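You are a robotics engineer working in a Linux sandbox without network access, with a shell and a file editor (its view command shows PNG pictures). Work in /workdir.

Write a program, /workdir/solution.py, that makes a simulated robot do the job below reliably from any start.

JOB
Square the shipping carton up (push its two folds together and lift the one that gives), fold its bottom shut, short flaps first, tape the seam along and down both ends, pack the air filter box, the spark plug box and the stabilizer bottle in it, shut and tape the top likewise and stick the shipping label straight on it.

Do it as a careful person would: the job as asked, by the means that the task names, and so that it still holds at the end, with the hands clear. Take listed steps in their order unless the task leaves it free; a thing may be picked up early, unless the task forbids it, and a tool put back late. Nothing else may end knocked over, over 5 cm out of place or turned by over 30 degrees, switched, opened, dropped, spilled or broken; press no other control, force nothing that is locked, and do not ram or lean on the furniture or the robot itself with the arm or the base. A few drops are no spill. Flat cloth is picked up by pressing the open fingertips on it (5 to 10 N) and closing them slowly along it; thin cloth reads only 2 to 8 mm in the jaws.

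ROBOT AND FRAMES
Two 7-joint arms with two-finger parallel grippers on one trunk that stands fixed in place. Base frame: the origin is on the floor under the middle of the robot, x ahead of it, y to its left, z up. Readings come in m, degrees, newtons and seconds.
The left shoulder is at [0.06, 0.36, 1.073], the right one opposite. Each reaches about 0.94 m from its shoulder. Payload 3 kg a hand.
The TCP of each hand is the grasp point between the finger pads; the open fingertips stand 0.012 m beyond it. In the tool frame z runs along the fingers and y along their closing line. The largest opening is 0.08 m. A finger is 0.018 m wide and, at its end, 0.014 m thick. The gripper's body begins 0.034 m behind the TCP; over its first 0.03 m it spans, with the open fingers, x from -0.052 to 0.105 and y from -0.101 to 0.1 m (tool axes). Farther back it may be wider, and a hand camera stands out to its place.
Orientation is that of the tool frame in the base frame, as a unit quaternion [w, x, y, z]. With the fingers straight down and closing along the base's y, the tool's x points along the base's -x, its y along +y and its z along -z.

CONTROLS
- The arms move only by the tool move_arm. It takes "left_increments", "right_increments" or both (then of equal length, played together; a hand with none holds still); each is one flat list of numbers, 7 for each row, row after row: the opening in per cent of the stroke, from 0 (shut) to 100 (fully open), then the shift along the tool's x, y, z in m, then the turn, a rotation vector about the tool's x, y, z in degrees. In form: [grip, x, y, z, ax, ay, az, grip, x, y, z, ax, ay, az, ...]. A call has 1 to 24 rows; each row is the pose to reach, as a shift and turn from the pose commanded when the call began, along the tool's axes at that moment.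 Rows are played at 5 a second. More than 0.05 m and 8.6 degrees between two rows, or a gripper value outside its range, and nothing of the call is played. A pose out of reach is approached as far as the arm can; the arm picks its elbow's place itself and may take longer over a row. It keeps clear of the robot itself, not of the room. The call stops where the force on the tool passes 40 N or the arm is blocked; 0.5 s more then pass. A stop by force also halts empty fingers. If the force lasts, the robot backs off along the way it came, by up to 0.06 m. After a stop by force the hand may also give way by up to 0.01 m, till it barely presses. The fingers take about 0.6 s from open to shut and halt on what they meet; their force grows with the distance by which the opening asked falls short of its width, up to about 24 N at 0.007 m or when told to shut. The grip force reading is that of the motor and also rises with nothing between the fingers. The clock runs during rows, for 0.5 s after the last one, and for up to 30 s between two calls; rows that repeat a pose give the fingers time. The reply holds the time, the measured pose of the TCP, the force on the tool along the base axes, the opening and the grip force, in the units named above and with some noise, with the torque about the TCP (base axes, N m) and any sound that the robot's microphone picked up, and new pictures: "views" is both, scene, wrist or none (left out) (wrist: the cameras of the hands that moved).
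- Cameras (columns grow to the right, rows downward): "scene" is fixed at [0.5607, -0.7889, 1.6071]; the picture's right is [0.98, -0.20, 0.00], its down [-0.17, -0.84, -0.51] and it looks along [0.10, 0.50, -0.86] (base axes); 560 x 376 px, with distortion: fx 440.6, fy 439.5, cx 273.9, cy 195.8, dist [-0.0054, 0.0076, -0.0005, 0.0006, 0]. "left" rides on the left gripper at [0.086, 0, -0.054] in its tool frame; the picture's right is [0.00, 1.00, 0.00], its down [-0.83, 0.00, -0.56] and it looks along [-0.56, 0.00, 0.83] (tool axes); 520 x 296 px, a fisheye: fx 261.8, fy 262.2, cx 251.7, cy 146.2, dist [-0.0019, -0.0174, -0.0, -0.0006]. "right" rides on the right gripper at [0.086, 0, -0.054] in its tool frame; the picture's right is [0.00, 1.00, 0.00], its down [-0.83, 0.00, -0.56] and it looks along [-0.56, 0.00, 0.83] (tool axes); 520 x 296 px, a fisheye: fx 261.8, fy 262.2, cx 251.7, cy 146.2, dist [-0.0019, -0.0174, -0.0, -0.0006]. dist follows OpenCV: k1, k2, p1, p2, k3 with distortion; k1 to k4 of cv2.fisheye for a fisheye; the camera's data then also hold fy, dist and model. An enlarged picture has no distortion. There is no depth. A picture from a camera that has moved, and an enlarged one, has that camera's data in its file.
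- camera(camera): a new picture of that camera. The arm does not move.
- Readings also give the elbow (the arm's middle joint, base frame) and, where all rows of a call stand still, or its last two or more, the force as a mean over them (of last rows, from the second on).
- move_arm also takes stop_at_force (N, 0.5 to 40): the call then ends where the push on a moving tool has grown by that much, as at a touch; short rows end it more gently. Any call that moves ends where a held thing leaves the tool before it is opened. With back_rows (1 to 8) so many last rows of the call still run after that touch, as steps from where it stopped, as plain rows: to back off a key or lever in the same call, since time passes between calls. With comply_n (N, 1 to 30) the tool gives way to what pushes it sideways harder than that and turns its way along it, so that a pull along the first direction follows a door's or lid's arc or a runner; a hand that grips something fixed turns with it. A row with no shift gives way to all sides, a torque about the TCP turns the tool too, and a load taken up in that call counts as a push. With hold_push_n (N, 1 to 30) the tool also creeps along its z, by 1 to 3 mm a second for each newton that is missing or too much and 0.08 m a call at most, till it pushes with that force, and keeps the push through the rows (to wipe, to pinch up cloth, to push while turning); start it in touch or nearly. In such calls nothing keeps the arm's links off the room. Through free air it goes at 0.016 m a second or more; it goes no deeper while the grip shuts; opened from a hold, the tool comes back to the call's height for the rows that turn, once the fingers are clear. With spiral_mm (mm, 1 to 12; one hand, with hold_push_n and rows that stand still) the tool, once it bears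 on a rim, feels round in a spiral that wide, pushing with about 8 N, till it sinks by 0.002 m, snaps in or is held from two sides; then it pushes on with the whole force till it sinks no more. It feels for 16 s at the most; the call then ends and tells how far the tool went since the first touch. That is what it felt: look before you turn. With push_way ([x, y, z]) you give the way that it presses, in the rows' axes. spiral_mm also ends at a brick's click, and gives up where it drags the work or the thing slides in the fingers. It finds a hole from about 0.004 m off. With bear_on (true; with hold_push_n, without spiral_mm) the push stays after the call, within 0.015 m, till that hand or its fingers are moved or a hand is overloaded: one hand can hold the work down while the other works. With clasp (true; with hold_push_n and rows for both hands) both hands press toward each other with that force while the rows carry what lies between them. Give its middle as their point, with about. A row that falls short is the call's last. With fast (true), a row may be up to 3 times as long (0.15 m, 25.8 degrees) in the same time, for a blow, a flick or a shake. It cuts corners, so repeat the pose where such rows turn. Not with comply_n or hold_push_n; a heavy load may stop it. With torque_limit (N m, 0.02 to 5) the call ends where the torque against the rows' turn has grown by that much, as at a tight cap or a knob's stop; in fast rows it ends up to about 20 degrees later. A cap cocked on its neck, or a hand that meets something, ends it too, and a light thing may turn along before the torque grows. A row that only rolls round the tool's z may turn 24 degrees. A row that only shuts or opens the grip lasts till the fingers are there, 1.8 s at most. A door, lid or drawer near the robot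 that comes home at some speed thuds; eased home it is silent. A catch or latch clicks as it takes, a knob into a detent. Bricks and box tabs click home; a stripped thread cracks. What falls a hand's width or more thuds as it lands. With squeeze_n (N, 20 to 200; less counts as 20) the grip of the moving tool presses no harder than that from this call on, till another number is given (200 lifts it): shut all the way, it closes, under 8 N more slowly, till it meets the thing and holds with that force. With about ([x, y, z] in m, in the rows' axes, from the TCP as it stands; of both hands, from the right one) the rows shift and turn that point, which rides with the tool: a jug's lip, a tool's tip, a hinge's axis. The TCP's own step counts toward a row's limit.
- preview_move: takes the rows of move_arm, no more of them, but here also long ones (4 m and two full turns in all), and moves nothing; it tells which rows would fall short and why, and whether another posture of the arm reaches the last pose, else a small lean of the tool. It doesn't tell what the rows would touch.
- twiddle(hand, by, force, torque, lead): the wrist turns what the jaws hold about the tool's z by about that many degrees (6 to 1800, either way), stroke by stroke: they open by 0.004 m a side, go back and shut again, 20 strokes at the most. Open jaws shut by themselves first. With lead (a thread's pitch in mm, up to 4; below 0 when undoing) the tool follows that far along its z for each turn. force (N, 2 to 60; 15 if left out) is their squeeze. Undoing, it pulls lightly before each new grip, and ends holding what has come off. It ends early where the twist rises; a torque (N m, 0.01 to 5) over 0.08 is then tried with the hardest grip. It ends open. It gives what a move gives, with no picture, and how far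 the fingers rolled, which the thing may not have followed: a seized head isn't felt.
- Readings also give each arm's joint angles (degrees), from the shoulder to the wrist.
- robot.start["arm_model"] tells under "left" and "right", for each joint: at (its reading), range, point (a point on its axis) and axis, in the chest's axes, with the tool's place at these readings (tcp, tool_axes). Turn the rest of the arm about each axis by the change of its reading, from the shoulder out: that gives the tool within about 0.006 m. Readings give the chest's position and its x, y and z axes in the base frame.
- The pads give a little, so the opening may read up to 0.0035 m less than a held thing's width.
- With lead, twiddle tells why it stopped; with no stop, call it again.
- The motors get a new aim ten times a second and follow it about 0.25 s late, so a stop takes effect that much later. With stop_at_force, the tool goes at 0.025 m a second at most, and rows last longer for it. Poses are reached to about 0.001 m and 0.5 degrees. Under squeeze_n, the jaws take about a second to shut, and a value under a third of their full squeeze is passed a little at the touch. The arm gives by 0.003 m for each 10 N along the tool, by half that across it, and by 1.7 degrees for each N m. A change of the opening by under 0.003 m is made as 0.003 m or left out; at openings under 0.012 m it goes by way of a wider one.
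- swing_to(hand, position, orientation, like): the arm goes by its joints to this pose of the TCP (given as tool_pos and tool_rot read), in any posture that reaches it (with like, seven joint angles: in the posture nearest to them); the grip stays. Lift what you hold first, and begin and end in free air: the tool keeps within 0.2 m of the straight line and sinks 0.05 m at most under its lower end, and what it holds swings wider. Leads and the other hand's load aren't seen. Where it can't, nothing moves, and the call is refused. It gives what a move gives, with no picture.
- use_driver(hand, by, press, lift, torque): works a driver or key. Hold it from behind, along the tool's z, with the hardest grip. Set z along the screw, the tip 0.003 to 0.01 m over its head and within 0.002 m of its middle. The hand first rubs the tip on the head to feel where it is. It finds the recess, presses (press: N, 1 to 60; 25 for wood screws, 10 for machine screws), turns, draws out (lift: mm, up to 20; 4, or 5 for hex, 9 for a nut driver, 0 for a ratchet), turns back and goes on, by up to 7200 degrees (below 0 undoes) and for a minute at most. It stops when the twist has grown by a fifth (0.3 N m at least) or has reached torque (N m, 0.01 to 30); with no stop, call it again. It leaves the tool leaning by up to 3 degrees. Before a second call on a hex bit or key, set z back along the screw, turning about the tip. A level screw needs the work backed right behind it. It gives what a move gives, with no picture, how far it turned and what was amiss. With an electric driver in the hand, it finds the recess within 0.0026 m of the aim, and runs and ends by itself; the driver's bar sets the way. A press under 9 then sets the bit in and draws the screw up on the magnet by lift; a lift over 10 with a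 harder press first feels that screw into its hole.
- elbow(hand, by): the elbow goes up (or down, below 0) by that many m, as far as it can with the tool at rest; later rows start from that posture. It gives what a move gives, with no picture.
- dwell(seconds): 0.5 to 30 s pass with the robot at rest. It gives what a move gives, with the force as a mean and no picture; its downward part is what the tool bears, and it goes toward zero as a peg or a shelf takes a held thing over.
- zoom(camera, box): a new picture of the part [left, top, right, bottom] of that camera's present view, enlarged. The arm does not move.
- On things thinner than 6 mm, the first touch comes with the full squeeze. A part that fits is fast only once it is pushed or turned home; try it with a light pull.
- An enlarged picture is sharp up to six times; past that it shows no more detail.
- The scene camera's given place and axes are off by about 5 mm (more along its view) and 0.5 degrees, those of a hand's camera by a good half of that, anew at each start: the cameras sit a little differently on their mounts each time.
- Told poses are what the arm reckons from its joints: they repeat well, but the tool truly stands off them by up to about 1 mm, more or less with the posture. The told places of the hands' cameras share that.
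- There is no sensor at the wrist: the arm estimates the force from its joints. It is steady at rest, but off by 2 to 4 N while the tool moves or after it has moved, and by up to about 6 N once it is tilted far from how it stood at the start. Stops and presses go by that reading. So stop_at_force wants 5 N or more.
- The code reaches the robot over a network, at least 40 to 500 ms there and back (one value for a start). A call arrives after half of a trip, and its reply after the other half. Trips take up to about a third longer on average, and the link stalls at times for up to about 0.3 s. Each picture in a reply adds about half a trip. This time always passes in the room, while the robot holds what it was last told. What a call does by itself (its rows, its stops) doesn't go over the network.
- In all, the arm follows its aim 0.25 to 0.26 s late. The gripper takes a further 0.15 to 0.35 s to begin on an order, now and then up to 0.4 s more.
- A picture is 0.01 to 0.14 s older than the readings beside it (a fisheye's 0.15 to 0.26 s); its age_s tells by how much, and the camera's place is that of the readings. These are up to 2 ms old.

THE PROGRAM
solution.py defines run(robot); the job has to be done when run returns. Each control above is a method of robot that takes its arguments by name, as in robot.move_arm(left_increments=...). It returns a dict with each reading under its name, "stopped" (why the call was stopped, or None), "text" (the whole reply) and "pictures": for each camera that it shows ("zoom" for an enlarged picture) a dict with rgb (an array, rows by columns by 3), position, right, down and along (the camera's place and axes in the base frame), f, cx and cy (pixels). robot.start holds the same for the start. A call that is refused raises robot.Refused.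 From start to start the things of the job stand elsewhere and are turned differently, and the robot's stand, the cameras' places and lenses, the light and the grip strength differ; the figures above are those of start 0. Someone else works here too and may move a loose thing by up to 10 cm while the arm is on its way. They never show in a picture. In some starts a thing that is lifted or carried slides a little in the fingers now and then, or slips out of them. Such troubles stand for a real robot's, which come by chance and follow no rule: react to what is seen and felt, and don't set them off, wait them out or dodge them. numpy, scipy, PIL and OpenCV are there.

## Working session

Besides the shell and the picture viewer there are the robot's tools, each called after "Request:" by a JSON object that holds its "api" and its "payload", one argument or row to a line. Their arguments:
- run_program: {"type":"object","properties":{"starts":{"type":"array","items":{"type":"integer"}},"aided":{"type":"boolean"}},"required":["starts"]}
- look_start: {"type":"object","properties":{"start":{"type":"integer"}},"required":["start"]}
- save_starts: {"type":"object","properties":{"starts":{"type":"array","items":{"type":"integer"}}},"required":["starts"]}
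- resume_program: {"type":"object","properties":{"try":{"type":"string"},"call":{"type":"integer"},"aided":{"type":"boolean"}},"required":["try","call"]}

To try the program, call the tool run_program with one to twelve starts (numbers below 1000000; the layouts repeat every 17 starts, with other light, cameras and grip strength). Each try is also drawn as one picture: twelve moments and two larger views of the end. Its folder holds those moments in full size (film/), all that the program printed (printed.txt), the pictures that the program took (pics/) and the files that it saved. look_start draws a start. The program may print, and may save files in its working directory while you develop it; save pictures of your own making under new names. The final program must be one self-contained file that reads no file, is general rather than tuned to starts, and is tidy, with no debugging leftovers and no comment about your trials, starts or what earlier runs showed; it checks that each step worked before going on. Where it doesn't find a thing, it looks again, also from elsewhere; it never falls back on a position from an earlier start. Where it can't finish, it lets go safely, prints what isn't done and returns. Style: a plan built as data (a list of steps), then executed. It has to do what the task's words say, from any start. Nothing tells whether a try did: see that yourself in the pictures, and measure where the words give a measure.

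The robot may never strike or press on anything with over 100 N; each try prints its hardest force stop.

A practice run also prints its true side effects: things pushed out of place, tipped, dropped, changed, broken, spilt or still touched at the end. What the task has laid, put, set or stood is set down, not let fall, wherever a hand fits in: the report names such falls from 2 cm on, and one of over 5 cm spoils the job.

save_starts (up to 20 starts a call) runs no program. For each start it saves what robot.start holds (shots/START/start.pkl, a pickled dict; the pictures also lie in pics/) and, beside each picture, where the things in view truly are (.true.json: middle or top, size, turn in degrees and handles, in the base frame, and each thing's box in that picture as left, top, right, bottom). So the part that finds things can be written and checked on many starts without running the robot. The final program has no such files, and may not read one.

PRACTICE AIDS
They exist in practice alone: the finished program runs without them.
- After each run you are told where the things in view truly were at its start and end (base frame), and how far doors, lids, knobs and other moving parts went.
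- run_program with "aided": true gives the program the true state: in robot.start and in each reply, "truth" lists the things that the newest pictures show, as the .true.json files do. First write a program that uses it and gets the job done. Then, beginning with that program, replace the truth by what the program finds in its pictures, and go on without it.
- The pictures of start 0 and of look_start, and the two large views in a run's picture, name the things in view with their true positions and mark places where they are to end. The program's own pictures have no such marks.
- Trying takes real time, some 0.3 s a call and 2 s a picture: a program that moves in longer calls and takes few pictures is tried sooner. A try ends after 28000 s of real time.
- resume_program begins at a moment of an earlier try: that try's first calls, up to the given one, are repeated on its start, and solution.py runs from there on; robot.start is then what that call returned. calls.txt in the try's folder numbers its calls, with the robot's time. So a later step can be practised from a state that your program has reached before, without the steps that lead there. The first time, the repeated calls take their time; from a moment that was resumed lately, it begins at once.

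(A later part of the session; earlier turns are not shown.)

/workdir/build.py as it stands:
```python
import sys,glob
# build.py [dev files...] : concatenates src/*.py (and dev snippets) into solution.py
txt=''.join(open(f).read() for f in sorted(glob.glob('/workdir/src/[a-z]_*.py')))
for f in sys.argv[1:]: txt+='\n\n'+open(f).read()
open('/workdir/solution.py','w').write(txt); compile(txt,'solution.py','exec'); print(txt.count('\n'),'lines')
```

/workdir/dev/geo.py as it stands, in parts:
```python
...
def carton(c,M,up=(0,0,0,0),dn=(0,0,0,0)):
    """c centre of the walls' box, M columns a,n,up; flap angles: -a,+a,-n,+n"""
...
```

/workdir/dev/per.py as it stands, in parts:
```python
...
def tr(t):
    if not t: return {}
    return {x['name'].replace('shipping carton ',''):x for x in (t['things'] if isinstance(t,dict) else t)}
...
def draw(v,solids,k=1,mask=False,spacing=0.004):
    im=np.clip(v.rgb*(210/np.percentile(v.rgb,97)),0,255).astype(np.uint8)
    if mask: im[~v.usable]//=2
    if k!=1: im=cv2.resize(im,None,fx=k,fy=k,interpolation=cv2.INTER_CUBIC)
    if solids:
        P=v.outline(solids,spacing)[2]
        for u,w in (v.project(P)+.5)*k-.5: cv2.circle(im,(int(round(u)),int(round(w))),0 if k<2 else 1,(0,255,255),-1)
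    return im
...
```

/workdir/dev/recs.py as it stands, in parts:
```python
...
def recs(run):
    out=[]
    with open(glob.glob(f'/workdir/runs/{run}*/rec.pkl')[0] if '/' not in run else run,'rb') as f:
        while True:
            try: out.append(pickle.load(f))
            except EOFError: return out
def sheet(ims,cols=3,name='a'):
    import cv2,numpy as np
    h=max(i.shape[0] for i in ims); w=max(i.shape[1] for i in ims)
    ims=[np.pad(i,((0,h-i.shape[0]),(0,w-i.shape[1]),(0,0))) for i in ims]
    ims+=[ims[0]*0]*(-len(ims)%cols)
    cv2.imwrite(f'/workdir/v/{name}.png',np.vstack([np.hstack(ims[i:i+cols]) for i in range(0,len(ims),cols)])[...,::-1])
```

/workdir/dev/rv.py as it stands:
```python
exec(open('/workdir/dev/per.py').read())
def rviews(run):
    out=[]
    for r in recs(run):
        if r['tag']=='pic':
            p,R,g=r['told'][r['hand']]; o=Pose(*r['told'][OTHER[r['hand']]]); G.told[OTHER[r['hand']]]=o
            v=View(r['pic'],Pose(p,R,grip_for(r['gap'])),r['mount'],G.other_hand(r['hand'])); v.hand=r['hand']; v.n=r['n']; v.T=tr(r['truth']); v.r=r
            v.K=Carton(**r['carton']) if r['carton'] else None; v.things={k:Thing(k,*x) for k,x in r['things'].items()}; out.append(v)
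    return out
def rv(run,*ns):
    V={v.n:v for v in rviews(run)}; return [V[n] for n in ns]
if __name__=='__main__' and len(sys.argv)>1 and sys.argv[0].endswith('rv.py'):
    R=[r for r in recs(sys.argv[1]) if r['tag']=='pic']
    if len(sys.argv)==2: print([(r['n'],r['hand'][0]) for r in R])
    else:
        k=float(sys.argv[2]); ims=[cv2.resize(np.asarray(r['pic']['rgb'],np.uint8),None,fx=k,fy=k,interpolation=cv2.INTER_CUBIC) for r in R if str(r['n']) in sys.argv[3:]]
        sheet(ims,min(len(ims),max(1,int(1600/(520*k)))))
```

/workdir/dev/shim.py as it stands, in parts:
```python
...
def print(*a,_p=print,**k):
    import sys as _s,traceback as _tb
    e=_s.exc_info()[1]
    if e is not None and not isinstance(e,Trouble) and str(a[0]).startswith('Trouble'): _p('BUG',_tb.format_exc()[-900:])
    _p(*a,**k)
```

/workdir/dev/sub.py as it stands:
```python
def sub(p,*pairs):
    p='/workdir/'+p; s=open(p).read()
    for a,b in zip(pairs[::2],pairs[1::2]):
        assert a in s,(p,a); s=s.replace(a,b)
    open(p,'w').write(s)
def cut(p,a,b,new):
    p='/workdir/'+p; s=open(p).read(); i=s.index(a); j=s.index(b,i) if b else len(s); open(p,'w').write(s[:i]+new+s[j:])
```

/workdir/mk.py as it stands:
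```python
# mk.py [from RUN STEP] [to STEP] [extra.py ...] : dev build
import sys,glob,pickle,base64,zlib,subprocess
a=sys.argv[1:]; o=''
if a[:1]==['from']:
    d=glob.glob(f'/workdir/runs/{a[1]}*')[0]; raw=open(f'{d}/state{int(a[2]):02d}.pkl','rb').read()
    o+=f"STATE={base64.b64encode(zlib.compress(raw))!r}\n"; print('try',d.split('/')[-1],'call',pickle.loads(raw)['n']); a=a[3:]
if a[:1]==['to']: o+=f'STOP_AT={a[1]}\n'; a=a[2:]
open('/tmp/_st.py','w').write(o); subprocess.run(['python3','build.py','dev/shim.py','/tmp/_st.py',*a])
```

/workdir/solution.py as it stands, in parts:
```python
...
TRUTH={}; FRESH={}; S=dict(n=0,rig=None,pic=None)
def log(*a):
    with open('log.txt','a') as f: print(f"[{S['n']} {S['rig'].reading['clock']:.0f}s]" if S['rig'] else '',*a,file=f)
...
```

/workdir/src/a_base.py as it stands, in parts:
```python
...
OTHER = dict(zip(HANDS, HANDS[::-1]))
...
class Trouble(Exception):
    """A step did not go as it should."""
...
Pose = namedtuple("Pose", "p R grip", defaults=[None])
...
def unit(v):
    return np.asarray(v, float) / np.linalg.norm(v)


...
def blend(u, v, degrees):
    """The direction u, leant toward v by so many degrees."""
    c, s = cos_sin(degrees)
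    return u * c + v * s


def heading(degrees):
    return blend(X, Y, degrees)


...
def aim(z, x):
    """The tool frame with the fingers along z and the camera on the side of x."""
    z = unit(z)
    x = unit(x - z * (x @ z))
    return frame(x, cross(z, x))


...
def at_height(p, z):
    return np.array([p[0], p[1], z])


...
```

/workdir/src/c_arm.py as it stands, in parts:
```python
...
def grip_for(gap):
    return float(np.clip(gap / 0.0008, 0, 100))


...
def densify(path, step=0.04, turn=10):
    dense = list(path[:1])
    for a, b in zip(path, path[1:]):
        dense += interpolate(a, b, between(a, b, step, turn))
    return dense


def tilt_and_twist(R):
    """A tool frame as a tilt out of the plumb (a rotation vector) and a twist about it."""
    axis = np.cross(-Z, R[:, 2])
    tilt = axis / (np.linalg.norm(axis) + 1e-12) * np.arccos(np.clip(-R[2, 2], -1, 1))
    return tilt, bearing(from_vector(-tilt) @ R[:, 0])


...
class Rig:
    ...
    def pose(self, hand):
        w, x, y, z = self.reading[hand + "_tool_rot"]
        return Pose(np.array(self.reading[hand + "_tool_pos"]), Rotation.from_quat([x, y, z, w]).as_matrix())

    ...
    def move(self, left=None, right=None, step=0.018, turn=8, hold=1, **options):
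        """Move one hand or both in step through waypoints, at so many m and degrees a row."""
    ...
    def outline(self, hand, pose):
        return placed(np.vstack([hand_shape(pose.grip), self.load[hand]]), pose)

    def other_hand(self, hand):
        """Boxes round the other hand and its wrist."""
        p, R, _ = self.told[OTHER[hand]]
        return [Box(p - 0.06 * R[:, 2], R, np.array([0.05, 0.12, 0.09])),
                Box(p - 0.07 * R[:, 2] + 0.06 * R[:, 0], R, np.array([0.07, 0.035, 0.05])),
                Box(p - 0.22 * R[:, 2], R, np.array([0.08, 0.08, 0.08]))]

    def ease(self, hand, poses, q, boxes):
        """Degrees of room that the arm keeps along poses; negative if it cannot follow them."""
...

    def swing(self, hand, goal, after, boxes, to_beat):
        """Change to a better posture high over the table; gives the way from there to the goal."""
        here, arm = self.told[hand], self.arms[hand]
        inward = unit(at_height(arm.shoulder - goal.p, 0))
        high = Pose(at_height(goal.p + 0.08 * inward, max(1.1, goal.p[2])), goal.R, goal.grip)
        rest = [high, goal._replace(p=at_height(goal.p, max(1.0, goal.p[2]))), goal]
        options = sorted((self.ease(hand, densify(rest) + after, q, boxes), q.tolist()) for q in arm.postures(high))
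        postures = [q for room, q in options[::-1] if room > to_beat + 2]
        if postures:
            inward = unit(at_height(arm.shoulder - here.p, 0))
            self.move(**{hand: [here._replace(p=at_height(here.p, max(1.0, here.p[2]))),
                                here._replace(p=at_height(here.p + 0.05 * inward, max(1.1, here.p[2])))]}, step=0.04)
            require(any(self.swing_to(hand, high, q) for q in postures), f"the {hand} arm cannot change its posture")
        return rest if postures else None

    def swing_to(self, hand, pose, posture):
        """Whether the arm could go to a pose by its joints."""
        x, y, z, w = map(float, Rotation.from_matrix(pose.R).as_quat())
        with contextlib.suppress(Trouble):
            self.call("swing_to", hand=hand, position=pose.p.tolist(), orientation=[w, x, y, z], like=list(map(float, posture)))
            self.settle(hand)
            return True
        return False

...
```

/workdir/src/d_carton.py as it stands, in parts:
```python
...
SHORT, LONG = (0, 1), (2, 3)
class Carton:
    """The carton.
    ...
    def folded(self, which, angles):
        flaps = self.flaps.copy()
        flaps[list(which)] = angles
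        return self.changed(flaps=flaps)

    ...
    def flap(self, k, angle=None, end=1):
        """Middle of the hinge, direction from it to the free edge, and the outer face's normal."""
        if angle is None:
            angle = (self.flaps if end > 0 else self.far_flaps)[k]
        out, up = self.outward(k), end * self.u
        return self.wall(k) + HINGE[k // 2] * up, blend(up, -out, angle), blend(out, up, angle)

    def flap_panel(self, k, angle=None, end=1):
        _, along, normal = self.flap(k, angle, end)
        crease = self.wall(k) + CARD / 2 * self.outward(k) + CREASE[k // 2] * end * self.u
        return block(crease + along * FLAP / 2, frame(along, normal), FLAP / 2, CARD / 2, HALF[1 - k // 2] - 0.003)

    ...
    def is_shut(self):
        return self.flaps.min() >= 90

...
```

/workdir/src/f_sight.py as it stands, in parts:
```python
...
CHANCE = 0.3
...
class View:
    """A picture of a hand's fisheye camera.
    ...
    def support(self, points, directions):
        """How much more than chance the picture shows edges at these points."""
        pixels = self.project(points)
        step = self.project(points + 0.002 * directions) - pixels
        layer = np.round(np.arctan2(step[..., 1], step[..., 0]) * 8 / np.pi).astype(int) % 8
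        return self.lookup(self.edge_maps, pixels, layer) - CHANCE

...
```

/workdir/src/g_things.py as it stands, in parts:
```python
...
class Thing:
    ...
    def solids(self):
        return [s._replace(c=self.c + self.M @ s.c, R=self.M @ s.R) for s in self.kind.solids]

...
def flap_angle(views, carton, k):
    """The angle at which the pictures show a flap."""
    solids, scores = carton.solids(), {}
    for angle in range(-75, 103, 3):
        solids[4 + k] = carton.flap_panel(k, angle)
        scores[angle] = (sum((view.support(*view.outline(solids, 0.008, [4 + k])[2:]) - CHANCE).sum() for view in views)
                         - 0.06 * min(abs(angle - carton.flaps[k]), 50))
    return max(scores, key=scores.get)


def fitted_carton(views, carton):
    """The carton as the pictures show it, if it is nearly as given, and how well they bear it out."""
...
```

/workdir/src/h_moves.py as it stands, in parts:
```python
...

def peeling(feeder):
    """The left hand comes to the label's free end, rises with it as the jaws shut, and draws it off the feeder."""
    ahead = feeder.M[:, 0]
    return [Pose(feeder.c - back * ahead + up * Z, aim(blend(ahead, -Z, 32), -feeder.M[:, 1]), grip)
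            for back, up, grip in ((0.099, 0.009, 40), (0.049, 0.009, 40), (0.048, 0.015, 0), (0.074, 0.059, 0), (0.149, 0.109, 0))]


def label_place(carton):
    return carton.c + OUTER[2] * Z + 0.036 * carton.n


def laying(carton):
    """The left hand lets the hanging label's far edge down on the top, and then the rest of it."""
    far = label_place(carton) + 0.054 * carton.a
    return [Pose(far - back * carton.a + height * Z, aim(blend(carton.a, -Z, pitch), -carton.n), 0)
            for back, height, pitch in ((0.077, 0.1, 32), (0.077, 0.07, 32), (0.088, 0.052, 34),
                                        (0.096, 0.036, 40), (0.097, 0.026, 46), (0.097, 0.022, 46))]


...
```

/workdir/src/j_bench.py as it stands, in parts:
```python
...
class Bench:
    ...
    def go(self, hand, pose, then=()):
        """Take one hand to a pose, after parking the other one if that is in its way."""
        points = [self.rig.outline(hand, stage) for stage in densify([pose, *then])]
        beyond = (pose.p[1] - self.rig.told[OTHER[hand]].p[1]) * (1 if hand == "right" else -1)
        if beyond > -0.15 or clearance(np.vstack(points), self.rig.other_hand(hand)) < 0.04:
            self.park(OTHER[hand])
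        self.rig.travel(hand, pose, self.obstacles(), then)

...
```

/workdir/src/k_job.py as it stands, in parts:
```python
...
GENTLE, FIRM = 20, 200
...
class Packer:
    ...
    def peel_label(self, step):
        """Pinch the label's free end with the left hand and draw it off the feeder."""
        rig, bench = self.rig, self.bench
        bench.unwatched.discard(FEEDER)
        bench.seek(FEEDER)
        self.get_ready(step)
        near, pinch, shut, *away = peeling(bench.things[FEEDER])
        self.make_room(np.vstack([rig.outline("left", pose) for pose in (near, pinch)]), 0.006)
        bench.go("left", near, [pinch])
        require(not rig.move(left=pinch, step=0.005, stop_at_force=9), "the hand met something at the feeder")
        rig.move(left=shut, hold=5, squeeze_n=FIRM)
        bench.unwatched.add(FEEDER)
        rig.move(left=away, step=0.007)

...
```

```bash
cd /workdir && cat > /tmp/f1.py <<'E'
exec(open('/workdir/dev/rv.py').read().split("if __name__")[0])
V=[v for v in rviews('088_start0') if 325<=v.n<=330]
print([(v.n,v.hand) for v in V])
K=V[0].K.folded(LONG,-18)
K=fitted_carton(V,K)[1].folded([3],-18)
so=K.solids()
for a in range(-75,103,6):
    so[7]=K.flap_panel(3,a)
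    r=[v.support(*v.outline(so,0.008,[7])[2:]) for v in V]
    print(a,[(len(x),round(float((x+CHANCE).mean()),2) if len(x) else 0) for x in r],round(float(sum((x-CHANCE).sum() for x in r)),1))
sheet([draw(v,K.solids(),1.5) for v in V]+[draw(v,None,1.5) for v in V],2)
E
python3 /tmp/f1.py
```

```text
[(329, 'left'), (330, 'right')]
-75 [(108, 0.41), (81, 0.33)] -41.9
-69 [(108, 0.35), (81, 0.35)] -47.1
-63 [(108, 0.26), (81, 0.37)] -55.5
-57 [(108, 0.21), (81, 0.44)] -54.9
-51 [(108, 0.2), (81, 0.48)] -52.5
-45 [(108, 0.29), (81, 0.49)] -42.2
-39 [(108, 0.34), (81, 0.49)] -37.5
-33 [(108, 0.3), (81, 0.48)] -41.6
-27 [(108, 0.35), (108, 0.48)] -40.9
-21 [(108, 0.62), (108, 0.5)] -8.7
-15 [(108, 0.65), (108, 0.51)] -3.5
-9 [(108, 0.44), (108, 0.49)] -29.4
-3 [(108, 0.36), (108, 0.39)] -49.3
3 [(108, 0.33), (108, 0.3)] -61.8
9 [(108, 0.3), (108, 0.28)] -66.3
15 [(108, 0.29), (108, 0.28)] -68.1
21 [(108, 0.28), (108, 0.3)] -67.6
27 [(108, 0.28), (108, 0.32)] -64.3
33 [(108, 0.29), (108, 0.32)] -64.6
39 [(81, 0.36), (108, 0.32)] -50.4
45 [(81, 0.36), (108, 0.4)] -41.8
51 [(81, 0.36), (108, 0.56)] -23.6
57 [(81, 0.36), (108, 0.35)] -46.7
63 [(81, 0.36), (108, 0.31)] -50.1
69 [(81, 0.37), (108, 0.32)] -48.1
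75 [(81, 0.39), (108, 0.39)] -39.6
81 [(81, 0.43), (108, 0.46)] -29.5
87 [(81, 0.46), (108, 0.53)] -18.8
93 [(81, 0.49), (108, 0.61)] -8.0
99 [(81, 0.55), (107, 0.7)] 6.1
```

View /workdir/v/a.png

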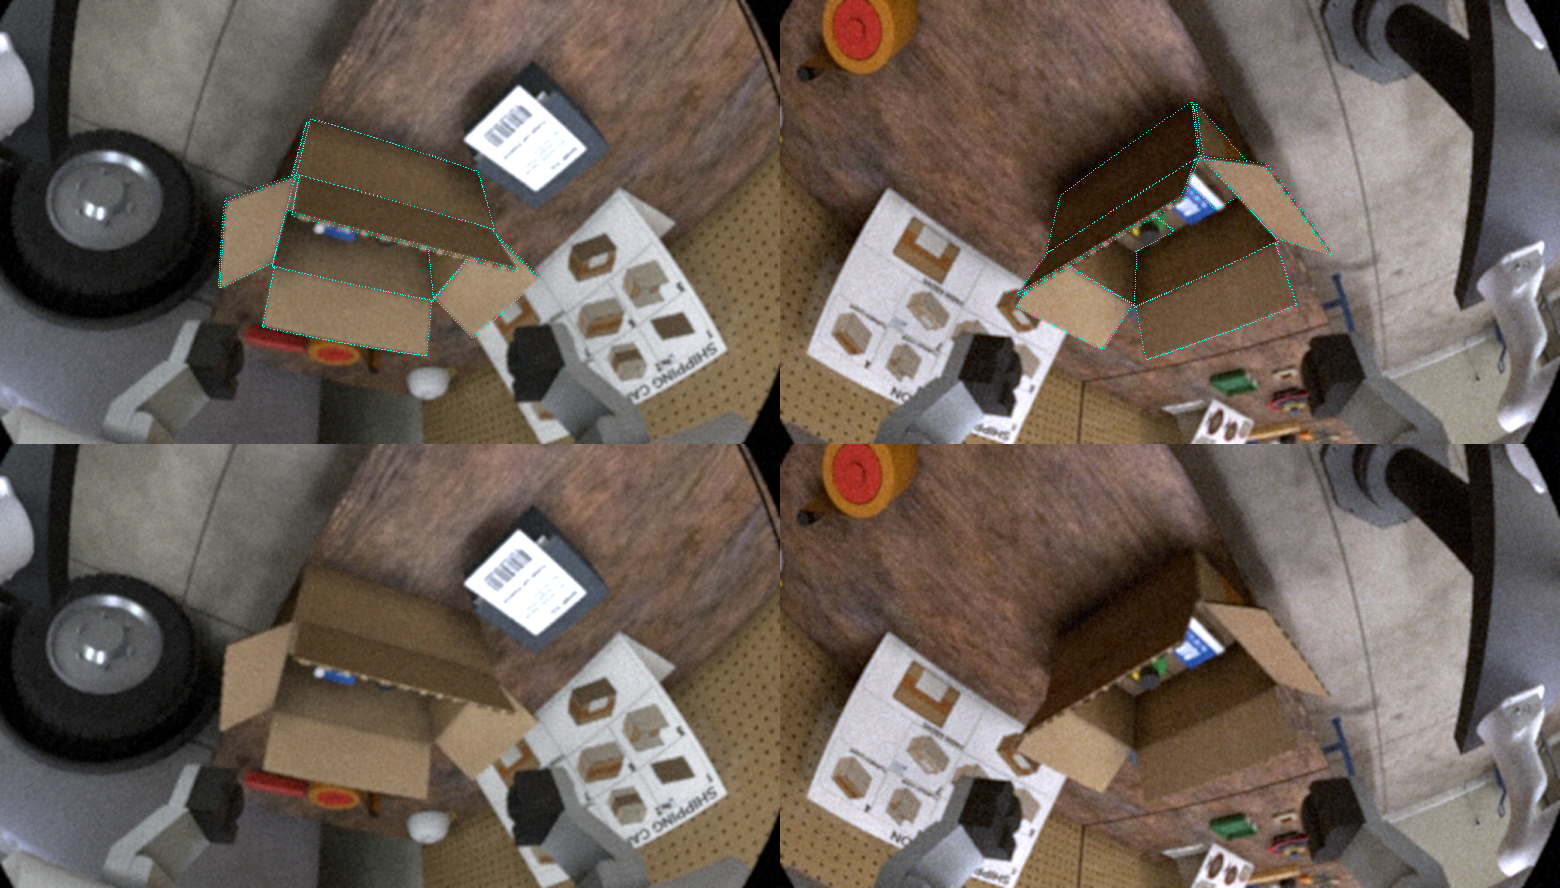

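```bash
cd /workdir && cat > /tmp/f2.py <<'E'
exec(open('/workdir/dev/rv.py').read().split("if __name__")[0])
out=[]
A=np.arange(-75,103,3)
for d in sorted(glob.glob('/workdir/runs/08[248]_start*'))[int(sys.argv[1])::2]:
    run=d.split('/')[-1]
    R=[r for r in recs(run+'/'[:0]) ] if False else None
    raw=open(d+'/rec.pkl','rb'); R=[]
    while True:
        try: R.append(pickle.load(raw))
        except EOFError: break
    for i,r in enumerate(R):
        if r['tag']=='look' and i+2<len(R) and R[i+1]['tag']=='pic' and R[i+2]['tag']=='pic':
            K=Carton(**r['guesses'][0])
            if not (K.u[2]>0.9 and not K.is_shut()): continue
            V=[]
            for q in R[i+1:i+3]:
                p,Rr,g=q['told'][q['hand']]; G.told[OTHER[q['hand']]]=Pose(*q['told'][OTHER[q['hand']]])
                V.append(View(q['pic'],Pose(p,Rr,grip_for(q['gap'])),q['mount'],G.other_hand(q['hand'])))
            T={**tr(R[i+1]['truth']),**tr(R[i+2]['truth'])}
            sh,F=fitted_carton(V,K)
            if sh<0.5: continue
            for k in range(4):
                if k<2 and F.flaps[2:].min()>=25: continue
                so=F.solids(); cur=[]; num=[]
                for a in A:
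                    so[4+k]=F.flap_panel(k,a)
                    x=np.concatenate([v.support(*v.outline(so,0.008,[4+k])[2:]) for v in V]); cur.append((x-CHANCE).sum()); num.append(len(x))
                out.append(dict(run=run,n=r['n'],k=k,guess=K.flaps[k],fit=F.flaps[k],cur=np.array(cur),num=np.array(num),others=[g['flaps'][k] for g in r['guesses']]))
pickle.dump(out,open(f'/tmp/curves{sys.argv[1]}.pkl','wb')); print(len(out))
E
time (python3 /tmp/f2.py 0 & python3 /tmp/f2.py 1; wait)
cat > /tmp/f3.py <<'E'
import pickle,numpy as np
C=pickle.load(open('/tmp/curves0.pkl','rb'))+pickle.load(open('/tmp/curves1.pkl','rb')); A=np.arange(-75,103,3)
from collections import defaultdict
g=defaultdict(list)
for c in C:
    t=c['fit']
    if abs(t-c['guess'])>20: print('off',c['run'],c['n'],c['k'],round(c['guess']),round(t)); continue
    near=np.abs(A-t)<=6; far=np.abs(A-t)>14
    m=c['cur'][near].max()-c['cur'][far].max()
    g[('long' if c['k']>1 else 'short',int(round(t/15)*15))].append((m,A[far][c['cur'][far].argmax()],c['cur'][near].max()-np.median(c['cur'][far])))
for k,v in sorted(g.items()):
    v=np.array(sorted(v)); print(k,len(v),'margin min/5%/med',v[0,0].round(1),np.percentile(v[:,0],5).round(1),np.median(v[:,0]).round(1),'rivals',v[:4,1],'over median: min/med',v[:,2].min().round(),np.median(v[:,2]).round())
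E
python3 /tmp/f3.py
```

```text
528
596
off 082_start7 215 2 45 75
off 082_start7 215 3 45 75
off 088_start0 326 3 -15 103
off 084_start16 189 2 45 74
off 084_start16 189 3 45 76
('long', -45) 78 margin min/5%/med 8.5 20.8 39.0 rivals [ 99. 102. 102. 102.] over median: min/med 51.0 73.0
('long', -15) 158 margin min/5%/med -0.6 6.4 31.0 rivals [102. 102. 102.  54.] over median: min/med 46.0 75.0
('long', 0) 270 margin min/5%/med 4.6 14.5 34.1 rivals [42. 42. 42. 42.] over median: min/med 42.0 71.0
('long', 45) 88 margin min/5%/med 8.7 16.8 27.4 rivals [63. 63. 63. 63.] over median: min/med 50.0 69.0
('long', 75) 8 margin min/5%/med -1.2 -1.0 2.2 rivals [102. 102. 102. 102.] over median: min/med 44.0 50.0
('long', 105) 5 margin min/5%/med 5.9 6.1 7.4 rivals [-18. -18. -18. -18.] over median: min/med 56.0 58.0
('short', -45) 254 margin min/5%/med 6.0 10.2 27.8 rivals [-33. -33. -33. -33.] over median: min/med 33.0 53.0
('short', 0) 90 margin min/5%/med 24.8 29.0 37.9 rivals [ 96.  93. 102.  90.] over median: min/med 43.0 54.0
('short', 90) 168 margin min/5%/med 8.2 12.4 22.2 rivals [-21. -24.   9.  69.] over median: min/med 31.0 47.0
real	3m14.797s
user	6m6.979s
sys	0m1.039s
```

```bash
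cd /workdir && cat > /tmp/e1.py <<'E'
exec(open('dev/sub.py').read())
sub('src/g_things.py','for angle in range(-75, 103, 3):','for angle in range(-75, 103 if k in SHORT else 88, 3):',
 '- 0.06 * min(abs(angle - carton.flaps[k]), 50))','- 0.25 * min(abs(angle - carton.flaps[k]), 50))',
 '"""The angle at which the pictures show a flap."""','"""The angle at which the pictures show a flap; of two that they bear out alike, the one nearer to what is thought."""')
cut('src/c_arm.py','    def swing(self, hand','    def swing_to(self','''    def swing(self, hand, goal, after, boxes, to_beat):
        """Change to a better posture high over the table, if need be with the fingers plumb; gives the way on from there."""
        here, arm = self.told[hand], self.arms[hand]

        def raised(pose, z, inward=0.0, plumb=False):
            p = pose.p + inward * unit(at_height(arm.shoulder - pose.p, 0))
            R = aim(-Z, heading(tilt_and_twist(pose.R)[1])) if plumb else pose.R
            return Pose(at_height(p, max(z, p[2])), R, pose.grip)

        for plumb in False, True:
            rest = [raised(goal, 1.1, 0.08, plumb), raised(goal, 1.0), goal]
            options = sorted((self.ease(hand, densify(rest) + after, q, boxes), q.tolist()) for q in arm.postures(rest[0]))
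            postures = [q for room, q in options[::-1] if room > to_beat + 2]
            if not postures and not plumb:
                return None
            self.move(**{hand: [raised(here, 1.0), raised(here, 1.1, 0.05, plumb)]}, step=0.04)
            if any(self.swing_to(hand, rest[0], q) for q in postures):
                return rest
        raise Trouble(f"the {hand} arm cannot change its posture")

''')
cut('src/h_moves.py','def peeling(feeder)','def label_place','''def peeling(feeder):
    """The left hand comes to the label's free end, rises with it as the jaws shut, and draws it off the feeder."""
    ahead = feeder.M[:, 0]
    return [Pose(feeder.c - back * ahead + up * Z, aim(blend(ahead, -Z, 32), -feeder.M[:, 1]), grip)
            for back, up, grip in ((0.099, 0.008, 40), (0.047, 0.008, 40), (0.047, 0.0175, 0), (0.074, 0.059, 0), (0.149, 0.109, 0))]


''')
sub('src/k_job.py','bench.go("left", near, [pinch])','bench.go("left", near, [pinch, *away, *laying(bench.carton)])',
 'rig.move(left=shut, hold=5, squeeze_n=FIRM)','rig.move(left=shut, step=0.0015, hold=5, squeeze_n=FIRM)')
E
python3 /tmp/e1.py && python3 mk.py from 088_start33 23
```

```text
2430 lines
try 088_start33 call 453
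```

Request:
{"api": "resume_program", "payload": {
  "try": "088_start33",
  "call": 453,
  "aided": true
}}

```text
start 33: the program ran to its end; ended at 1170 s after 28 calls; force stops 0; side effects: none; picture: runs/089_start33/film.png
truly, at the start (base frame, m): shipping carton middle [0.71, -0.23, 0.742], turned -90.0 degrees; air filter box middle [0.631, 0.077, 0.756], turned -9.0 degrees; shipping carton inside top [0.665, -0.23, 0.818], turned -90.0 degrees; spark plug box middle [0.626, -0.032, 0.753], turned -31.0 degrees; stabilizer bottle middle [0.76, 0.157, 0.779], turned -172.0 degrees; shipping label middle [0.85, 0.025, 0.815], turned -90.0 degrees; shipping carton back bottom flap middle [0.621, -0.38, 0.751], turned to 0.0 degrees (shut 90.0, open 0.0); shipping carton right bottom flap middle [0.625, -0.415, 0.744], turned to -0.0 degrees (shut 90.0, open 0.0); shipping carton front bottom flap middle [0.621, -0.23, 0.742], turned to 0.0 degrees (shut 90.0, open 0.0); shipping carton back wall middle [0.71, -0.38, 0.751], turned to 178.0 degrees (shut 90.0, open 0.0); shipping carton left bottom flap middle [0.625, -0.195, 0.748], turned to 0.0 degrees (shut 90.0, open 0.0); shipping carton right wall middle [0.71, -0.415, 0.744], turned to 2.0 degrees (shut 90.0, open 0.0); shipping carton left wall middle [0.71, -0.195, 0.748], turned to 2.0 degrees (shut 90.0, open 0.0); shipping carton back top flap middle [0.799, -0.38, 0.751], turned to 0.0 degrees (shut 90.0, open 0.0); shipping carton right top flap middle [0.795, -0.415, 0.744], turned to -0.0 degrees (shut 90.0, open 0.0); label feeder middle [0.876, 0.025, 0.777], turned -90.0 degrees
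truly, at the end (base frame, m): shipping carton middle [0.597, -0.124, 0.792], turned 13.0 degrees; shipping label middle [0.603, -0.163, 0.845], turned -78.0 degrees; pawl block middle [0.69, 0.515, 0.748], turned -90.0 degrees
truly, parts that move: shipping carton back bottom flap turns from 90 (shut) to 0 (open) degrees: 0 at the start, 0 to 90.3 on the way, 90 at the end; shipping carton right bottom flap turns from 90 (shut) to 0 (open) degrees: -0 at the start, -0 to 143.2 on the way, 89.7 at the end; shipping carton front bottom flap turns from 90 (shut) to 0 (open) degrees: 0 at the start, -0.3 to 90.3 on the way, 90 at the end; shipping carton back wall turns from 90 (shut) to 0 (open) degrees: 178 at the start, 45.1 to 178 on the way, 90.2 at the end; shipping carton left bottom flap turns from 90 (shut) to 0 (open) degrees: 0 at the start, 0 to 139.8 on the way, 89.7 at the end; shipping carton right wall turns from 90 (shut) to 0 (open) degrees: 2 at the start, 2 to 134.9 on the way, 89.8 at the end; shipping carton left wall turns from 90 (shut) to 0 (open) degrees: 2 at the start, 2 to 134.9 on the way, 89.8 at the end; shipping carton back top flap turns from 90 (shut) to 0 (open) degrees: 0 at the start, -87.1 to 90.3 on the way, 90.2 at the end
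Done.
```

```bash
cd /workdir && cut -d'|' -f1,2 runs/089_start33/trace.txt | head -16; python3 mk.py from 088_start9 23 to 24
```

```text
454 1088.6 move | l [0.763  0.1205 1.0289] F[-1 -1  0] g79.6/0 q[ -2  41  31  70 -20  72 -20] 
455 1088.6 came | l [0.763  0.1205 1.0289] F[-1 -1  0] g79.6/0 q[ -2  41  31  70 -20  72 -20] 
456 1091.7 move | l [0.7214 0.0203 1.0285] F[-2  0  1] g79.6/0 q[ 11  40  25  70 -18  72  38] 
457 1091.7 came | l [0.7214 0.0203 1.0285] F[-2  0  1] g79.6/0 q[ 11  40  25  70 -18  72  38] 
458 1096.8 move | l [0.7361 0.0223 0.9197] F[-1 -1  1] g32.0/0 q[  2  41  30  94 -64  33 -70] 
459 1101.6 move | l [0.7511 0.025  0.823 ] F[ 0 -1  1] g32.0/0 q[  19   50    9   89 -122   30 -137] 
460 1104.5 move | l [0.8036 0.0248 0.823 ] F[-1 -3  1] g32.0/0 q[  17   58   10   76 -116   26 -147] 
461 1107.5 move | l [0.8037 0.0248 0.8326] F[-2 -3 -2] g0.3/33 q[  17   57   10   76 -115   26 -148] 
462 1112.4 move | l [0.7012 0.0251 0.9241] F[-1 -3 -1] g0.3/33 q[  19   32   10  105 -114   30 -142] 
463 1115.1 move | l [ 0.6492 -0.1802  0.9445] F[-2 -3  0] g0.3/33 q[  33   44   19   85  -95   46 -158] 
464 1120.5 move | l [ 0.6291 -0.1806  0.8664] F[-2 -1  1] g0.3/33 q[  30   51   22   84  -84   43 -167] 
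465 1122.2 move | l [ 0.6312 -0.1798  0.8683] F[-2 -3  0] g8.8/0 q[  30   50   22   83  -84   42 -167] 
466 1124.6 move | l [ 0.5935 -0.1795  0.8819] F[ 0 -2  0] g8.8/0 q[  30   45   23   91  -84   44 -163] 
467 1128.6 move | l [ 0.5676 -0.0813  0.9972] F[ 0 -2 -1] g79.6/0 q[ 12  21  32 112 -40  34 -84] 
468 1132.4 move | l [ 0.5465 -0.0003  1.0911] F[-3 -2  0] g79.6/0 q[  5   4  31 114   4  51 -26] 
469 1135.4 move | l [ 0.5466 -0.0003  1.091 ] F[-3 -2  0] g79.6/0 q[  5   4  31 114   4  51 -26] 
2431 lines
try 088_start9 call 467
```

View /workdir/runs/089_start33/film.png

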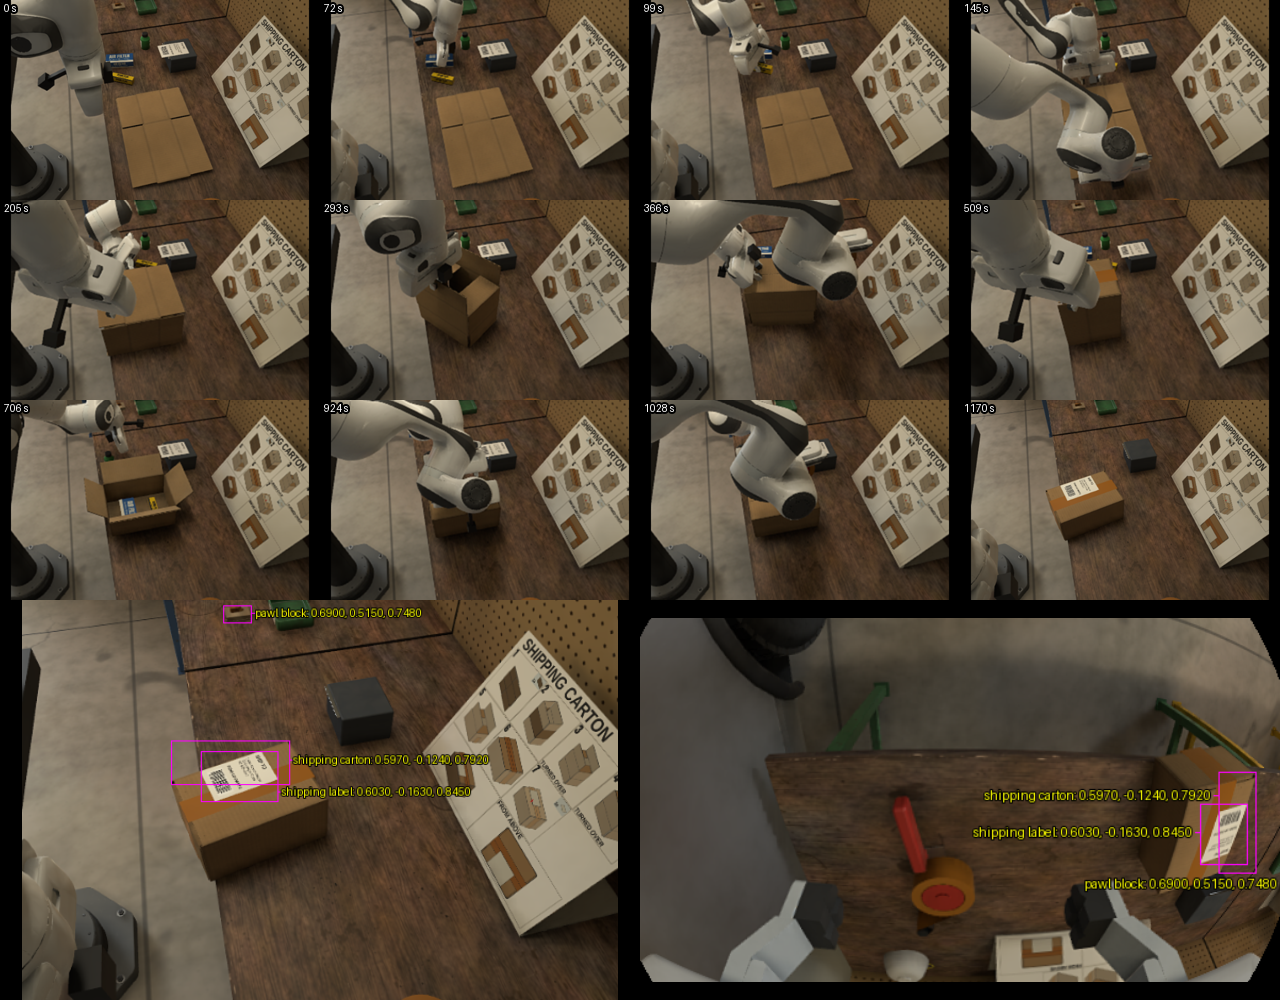

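Request:
{"api": "resume_program", "payload": {
  "try": "088_start9",
  "call": 467,
  "aided": true
}}

```text
start 9: the program ran to its end; ended at 1204 s after 18 calls; force stops 0; side effects: none; picture: runs/090_start9/film.png
truly, at the start (base frame, m): shipping carton middle [0.694, -0.316, 0.742], turned -73.0 degrees; air filter box middle [0.688, -0.075, 0.756], turned 94.0 degrees; shipping carton inside top [0.652, -0.33, 0.818], turned -73.0 degrees; spark plug box middle [0.92, -0.175, 0.753], turned -134.0 degrees; stabilizer bottle middle [0.676, 0.045, 0.779], turned -7.0 degrees; shipping label middle [0.79, 0.017, 0.815], turned -82.0 degrees; shipping carton left bottom flap middle [0.603, -0.308, 0.748], turned to 0.0 degrees (shut 90.0, open 0.0); shipping carton front bottom flap middle [0.609, -0.343, 0.742], turned to 0.0 degrees (shut 90.0, open 0.0); shipping carton left wall middle [0.684, -0.283, 0.748], turned to 2.0 degrees (shut 90.0, open 0.0); shipping carton back bottom flap middle [0.654, -0.486, 0.751], turned to 0.0 degrees (shut 90.0, open 0.0); shipping carton right bottom flap middle [0.668, -0.518, 0.744], turned to -0.0 degrees (shut 90.0, open 0.0); shipping carton back wall middle [0.739, -0.459, 0.751], turned to 178.0 degrees (shut 90.0, open 0.0); shipping carton left top flap middle [0.765, -0.258, 0.748], turned to 0.0 degrees (shut 90.0, open 0.0); shipping carton right wall middle [0.749, -0.493, 0.744], turned to 2.0 degrees (shut 90.0, open 0.0); shipping carton front top flap middle [0.779, -0.29, 0.742], turned to 0.0 degrees (shut 90.0, open 0.0); shipping carton back top flap middle [0.824, -0.433, 0.751], turned to 0.0 degrees (shut 90.0, open 0.0)
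truly, at the end (base frame, m): shipping carton middle [0.694, -0.151, 0.792], turned -1.0 degrees; shipping label middle [0.69, -0.191, 0.845], turned -90.0 degrees; shipping carton back top flap middle [0.694, -0.267, 0.843], turned to 90.2 degrees (shut 90.0, open 0.0); shipping carton front top flap middle [0.693, -0.19, 0.843], turned to 90.3 degrees (shut 90.0, open 0.0); shipping carton left top flap middle [0.62, -0.227, 0.839], turned to 90.0 degrees (shut 90.0, open 0.0); shipping carton back wall middle [0.694, -0.305, 0.792], turned to 90.8 degrees (shut 90.0, open 0.0); shipping carton left wall middle [0.582, -0.227, 0.792], turned to 89.2 degrees (shut 90.0, open 0.0); shipping carton right top flap middle [0.767, -0.23, 0.839], turned to 90.0 degrees (shut 90.0, open 0.0); label feeder middle [0.816, 0.021, 0.777], turned -82.0 degrees
truly, parts that move: shipping carton left bottom flap turns from 90 (shut) to 0 (open) degrees: 0 at the start, 0 to 140.4 on the way, 89.7 at the end; shipping carton front bottom flap turns from 90 (shut) to 0 (open) degrees: 0 at the start, -0.9 to 90.3 on the way, 90 at the end; shipping carton left wall turns from 90 (shut) to 0 (open) degrees: 2 at the start, 2 to 134.7 on the way, 89.2 at the end; shipping carton back bottom flap turns from 90 (shut) to 0 (open) degrees: 0 at the start, 0 to 90.3 on the way, 90 at the end; shipping carton right bottom flap turns from 90 (shut) to 0 (open) degrees: -0 at the start, -0 to 144.1 on the way, 89.7 at the end; shipping carton back wall turns from 90 (shut) to 0 (open) degrees: 178 at the start, 45.3 to 178 on the way, 90.8 at the end; shipping carton left top flap turns from 90 (shut) to 0 (open) degrees: 0 at the start, -83.3 to 141.1 on the way, 90 at the end; shipping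 carton right wall turns from 90 (shut) to 0 (open) degrees: 2 at the start, 2 to 134.7 on the way, 89.2 at the end
```

```bash
cd /workdir && ls runs | tail -3 && grep -n "0.25 \* min\|range(-75" src/g_things.py && grep -n "step=0.0015\|\*away, \*laying" src/k_job.py && cut -d'|' -f1,2 runs/090_start9/trace.txt | sed -n 5,10p && cp -r src bak/src_0910 && python3 build.py && grep -c "TRUTH\|log(" solution.py
```

```text
088_start9
089_start33
090_start9
139:    for angle in range(-75, 103 if k in SHORT else 88, 3):
142:                         - 0.25 * min(abs(angle - carton.flaps[k]), 50))
485:        bench.go("left", near, [pinch, *away, *laying(bench.carton)])
487:        rig.move(left=shut, step=0.0015, hold=5, squeeze_n=FIRM)
472 1164.7 move | l [0.6756 0.0099 0.92  ] F[-1  5  1] g32.0/0 q[  7  34  27 104 -65  35 -60] 
473 1169.3 move | l [0.6911 0.0039 0.8236] F[0 6 4] g32.0/0 q[  23   44   12   99 -113   41 -135] 
474 1172.3 move | l [0.7423 0.0105 0.8239] F[-2  6  3] g32.0/0 q[  22   50   10   90 -111   37 -141] 
475 1175.3 move | l [0.7423 0.0101 0.833 ] F[-2  5  1] g0.4/21 q[  22   49   10   90 -111   37 -141] 
476 1180.3 move | l [ 0.6415 -0.0034  0.9246] F[-2  6  3] g0.4/22 q[  24   28   14  112 -104   42 -141] 
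477 1182.8 move | l [ 0.6678 -0.1911  0.9445] F[-1  7  1] g0.4/22 q[  32   48   21   79  -94   47 -162] 
2308 lines
0
```

Request:
{"api": "run_program", "payload": {
  "starts": [34,35]
}}

```text
start 34: the program ran to its end; ended at 1131 s after 437 calls; force stops 0; side effects: none; picture: runs/091_start34/film.png
truly, at the start (base frame, m): shipping carton middle [0.63, -0.319, 0.742], turned -74.0 degrees; air filter box middle [0.607, -0.07, 0.756], turned -45.0 degrees; shipping carton inside top [0.587, -0.332, 0.818], turned -74.0 degrees; spark plug box middle [0.814, -0.211, 0.753], turned -126.0 degrees; stabilizer bottle middle [0.684, 0.096, 0.779], turned -14.0 degrees; shipping label middle [0.725, -0.084, 0.815], turned -94.0 degrees; shipping carton front bottom flap middle [0.544, -0.344, 0.742], turned to 0.0 degrees (shut 90.0, open 0.0); shipping carton left bottom flap middle [0.538, -0.309, 0.748], turned to 0.0 degrees (shut 90.0, open 0.0); shipping carton back bottom flap middle [0.586, -0.488, 0.751], turned to 0.0 degrees (shut 90.0, open 0.0); shipping carton right bottom flap middle [0.6, -0.521, 0.744], turned to -0.0 degrees (shut 90.0, open 0.0); shipping carton left wall middle [0.62, -0.286, 0.748], turned to 2.0 degrees (shut 90.0, open 0.0); shipping carton back wall middle [0.671, -0.463, 0.751], turned to 178.0 degrees (shut 90.0, open 0.0); shipping carton right wall middle [0.681, -0.497, 0.744], turned to 2.0 degrees (shut 90.0, open 0.0); pawl block middle [0.69, 0.465, 0.748], turned -90.0 degrees; shipping carton left top flap middle [0.702, -0.262, 0.748], turned to 0.0 degrees (shut 90.0, open 0.0); shipping carton front top flap middle [0.715, -0.295, 0.742], turned to 0.0 degrees (shut 90.0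, open 0.0)
truly, at the end (base frame, m): shipping carton middle [0.641, -0.215, 0.792], turned 0.0 degrees; shipping label middle [0.642, -0.255, 0.845], turned -89.0 degrees; pawl block middle [0.69, 0.465, 0.748], turned -90.0 degrees; shipping carton left top flap middle [0.567, -0.292, 0.839], turned to 90.0 degrees (shut 90.0, open 0.0); shipping carton back top flap middle [0.64, -0.331, 0.843], turned to 90.2 degrees (shut 90.0, open 0.0); shipping carton back wall middle [0.64, -0.369, 0.792], turned to 90.2 degrees (shut 90.0, open 0.0)
truly, parts that move: shipping carton front bottom flap turns from 90 (shut) to 0 (open) degrees: 0 at the start, -0.4 to 90.3 on the way, 90 at the end; shipping carton left bottom flap turns from 90 (shut) to 0 (open) degrees: 0 at the start, 0 to 140.7 on the way, 89.7 at the end; shipping carton back bottom flap turns from 90 (shut) to 0 (open) degrees: 0 at the start, 0 to 90.3 on the way, 90 at the end; shipping carton right bottom flap turns from 90 (shut) to 0 (open) degrees: -0 at the start, -0 to 143 on the way, 89.7 at the end; shipping carton left wall turns from 90 (shut) to 0 (open) degrees: 2 at the start, 2 to 134.5 on the way, 89.8 at the end; shipping carton back wall turns from 90 (shut) to 0 (open) degrees: 178 at the start, 45.5 to 178 on the way, 90.2 at the end; shipping carton right wall turns from 90 (shut) to 0 (open) degrees: 2 at the start, 2 to 134.5 on the way, 89.8 at the end; shipping carton left top flap turns from 90 (shut) to 0 (open) degrees: 0 at the start, -84 to 140.9 on the way, 90 at the end
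Done.

start 35: the program ran to its end; ended at 1411 s after 512 calls; force stops 0; side effects: spark plug box was let fall 2 cm into its place; picture: runs/091_start35/film.png
truly, at the start (base frame, m): shipping carton middle [0.689, -0.224, 0.742], turned -74.0 degrees; air filter box middle [0.647, 0.08, 0.756], turned 89.0 degrees; shipping carton inside top [0.647, -0.236, 0.818], turned -74.0 degrees; spark plug box middle [0.762, 0.009, 0.753], turned 80.0 degrees; stabilizer bottle middle [0.728, 0.122, 0.779], turned 100.0 degrees; shipping label middle [0.866, 0.068, 0.815], turned -92.0 degrees; shipping carton left bottom flap middle [0.598, -0.213, 0.748], turned to 0.0 degrees (shut 90.0, open 0.0); shipping carton front bottom flap middle [0.604, -0.248, 0.742], turned to 0.0 degrees (shut 90.0, open 0.0); shipping carton back bottom flap middle [0.644, -0.392, 0.751], turned to 0.0 degrees (shut 90.0, open 0.0); shipping carton left wall middle [0.68, -0.19, 0.748], turned to 2.0 degrees (shut 90.0, open 0.0); shipping carton right bottom flap middle [0.657, -0.425, 0.744], turned to -0.0 degrees (shut 90.0, open 0.0); label feeder middle [0.892, 0.067, 0.777], turned -92.0 degrees; shipping carton back wall middle [0.73, -0.368, 0.751], turned to 178.0 degrees (shut 90.0, open 0.0); shipping carton right wall middle [0.739, -0.403, 0.744], turned to 2.0 degrees (shut 90.0, open 0.0); shipping carton left top flap middle [0.762, -0.167, 0.748], turned to 0.0 degrees (shut 90.0, open 0.0); pawl block middle [0.69, 0.515, 0.748], turned -90.0 degrees
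truly, at the end (base frame, m): shipping carton middle [0.671, -0.144, 0.792], turned 0.0 degrees; shipping label middle [0.668, -0.186, 0.845], turned -90.0 degrees; pawl block middle [0.69, 0.515, 0.748], turned -90.0 degrees
truly, parts that move: shipping carton left bottom flap turns from 90 (shut) to 0 (open) degrees: 0 at the start, 0 to 140.7 on the way, 89.7 at the end; shipping carton front bottom flap turns from 90 (shut) to 0 (open) degrees: 0 at the start, -0.8 to 90.3 on the way, 90 at the end; shipping carton back bottom flap turns from 90 (shut) to 0 (open) degrees: 0 at the start, 0 to 90.3 on the way, 90 at the end; shipping carton left wall turns from 90 (shut) to 0 (open) degrees: 2 at the start, 2 to 134.5 on the way, 89.5 at the end; shipping carton right bottom flap turns from 90 (shut) to 0 (open) degrees: -0 at the start, -0 to 142.6 on the way, 89.7 at the end; shipping carton back wall turns from 90 (shut) to 0 (open) degrees: 178 at the start, 45.5 to 178 on the way, 90.5 at the end; shipping carton right wall turns from 90 (shut) to 0 (open) degrees: 2 at the start, 2 to 134.5 on the way, 89.5 at the end; shipping carton left top flap turns from 90 (shut) to 0 (open) degrees: 0 at the start, -83.2 to 141.1 on the way, 90 at the end
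Trouble with 'lay the flat carton straight': could not lay the flat carton straight
Trouble with 'pack the stabilizer bottle': something is in the way
Trouble with 'pack the stabilizer bottle': something is in the way
Done.
```

```bash
cd /workdir && cp solution.py bak/solution_091.py && ls runs/091_start35 && ls runs/091_start35/pics | wc -l && sed -n 1,3p runs/091_start35/calls.txt | cut -c1-300 && grep -n -i "stop" runs/091_start35/calls.txt | cut -c1-200 | head -20; ls runs/091_start35/pics | grep png | tr '\n' ' '
```

```text
calls.txt
film
film.png
pics
printed.txt
solution.py
172
1 3.3 s move_arm
2 5.6 s move_arm
3 6.0 s camera
000_left.png 000_right.png 000_scene.png 004_right.png 006_right.png 009_right.png 011_right.png 016_left.png 019_left.png 021_left.png 024_left.png 037_left.png 040_right.png 054_right.png 064_left.png 065_right.png 068_left.png 069_right.png 079_left.png 080_right.png 108_left.png 109_right.png 127_left.png 128_right.png 141_left.png 142_right.png 156_left.png 157_right.png 168_left.png 169_right.png 173_right.png 182_left.png 226_left.png 227_right.png 229_right.png 231_right.png 245_left.png 246_right.png 258_left.png 259_right.png 269_left.png 270_right.png 284_left.png 285_right.png 295_left.png 296_right.png 301_right.png 313_right.png 316_left.png 326_left.png 331_right.png 342_right.png 344_right.png 365_left.png 367_left.png 370_left.png 371_right.png 374_right.png 395_left.png 397_left.png 400_left.png 401_right.png 406_right.png 416_right.png 428_left.png 429_right.png 443_left.png 444_right.png 457_left.png 458_right.png 471_left.png 472_right.png 483_left.png 484_right.png 486_right.png 495_left.png 533_left.png 534_right.png 536_right.png 538_right.png 540_left.png 542_left.png 556_left.png 557_right.png 565_left.png 566_right.png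 
```

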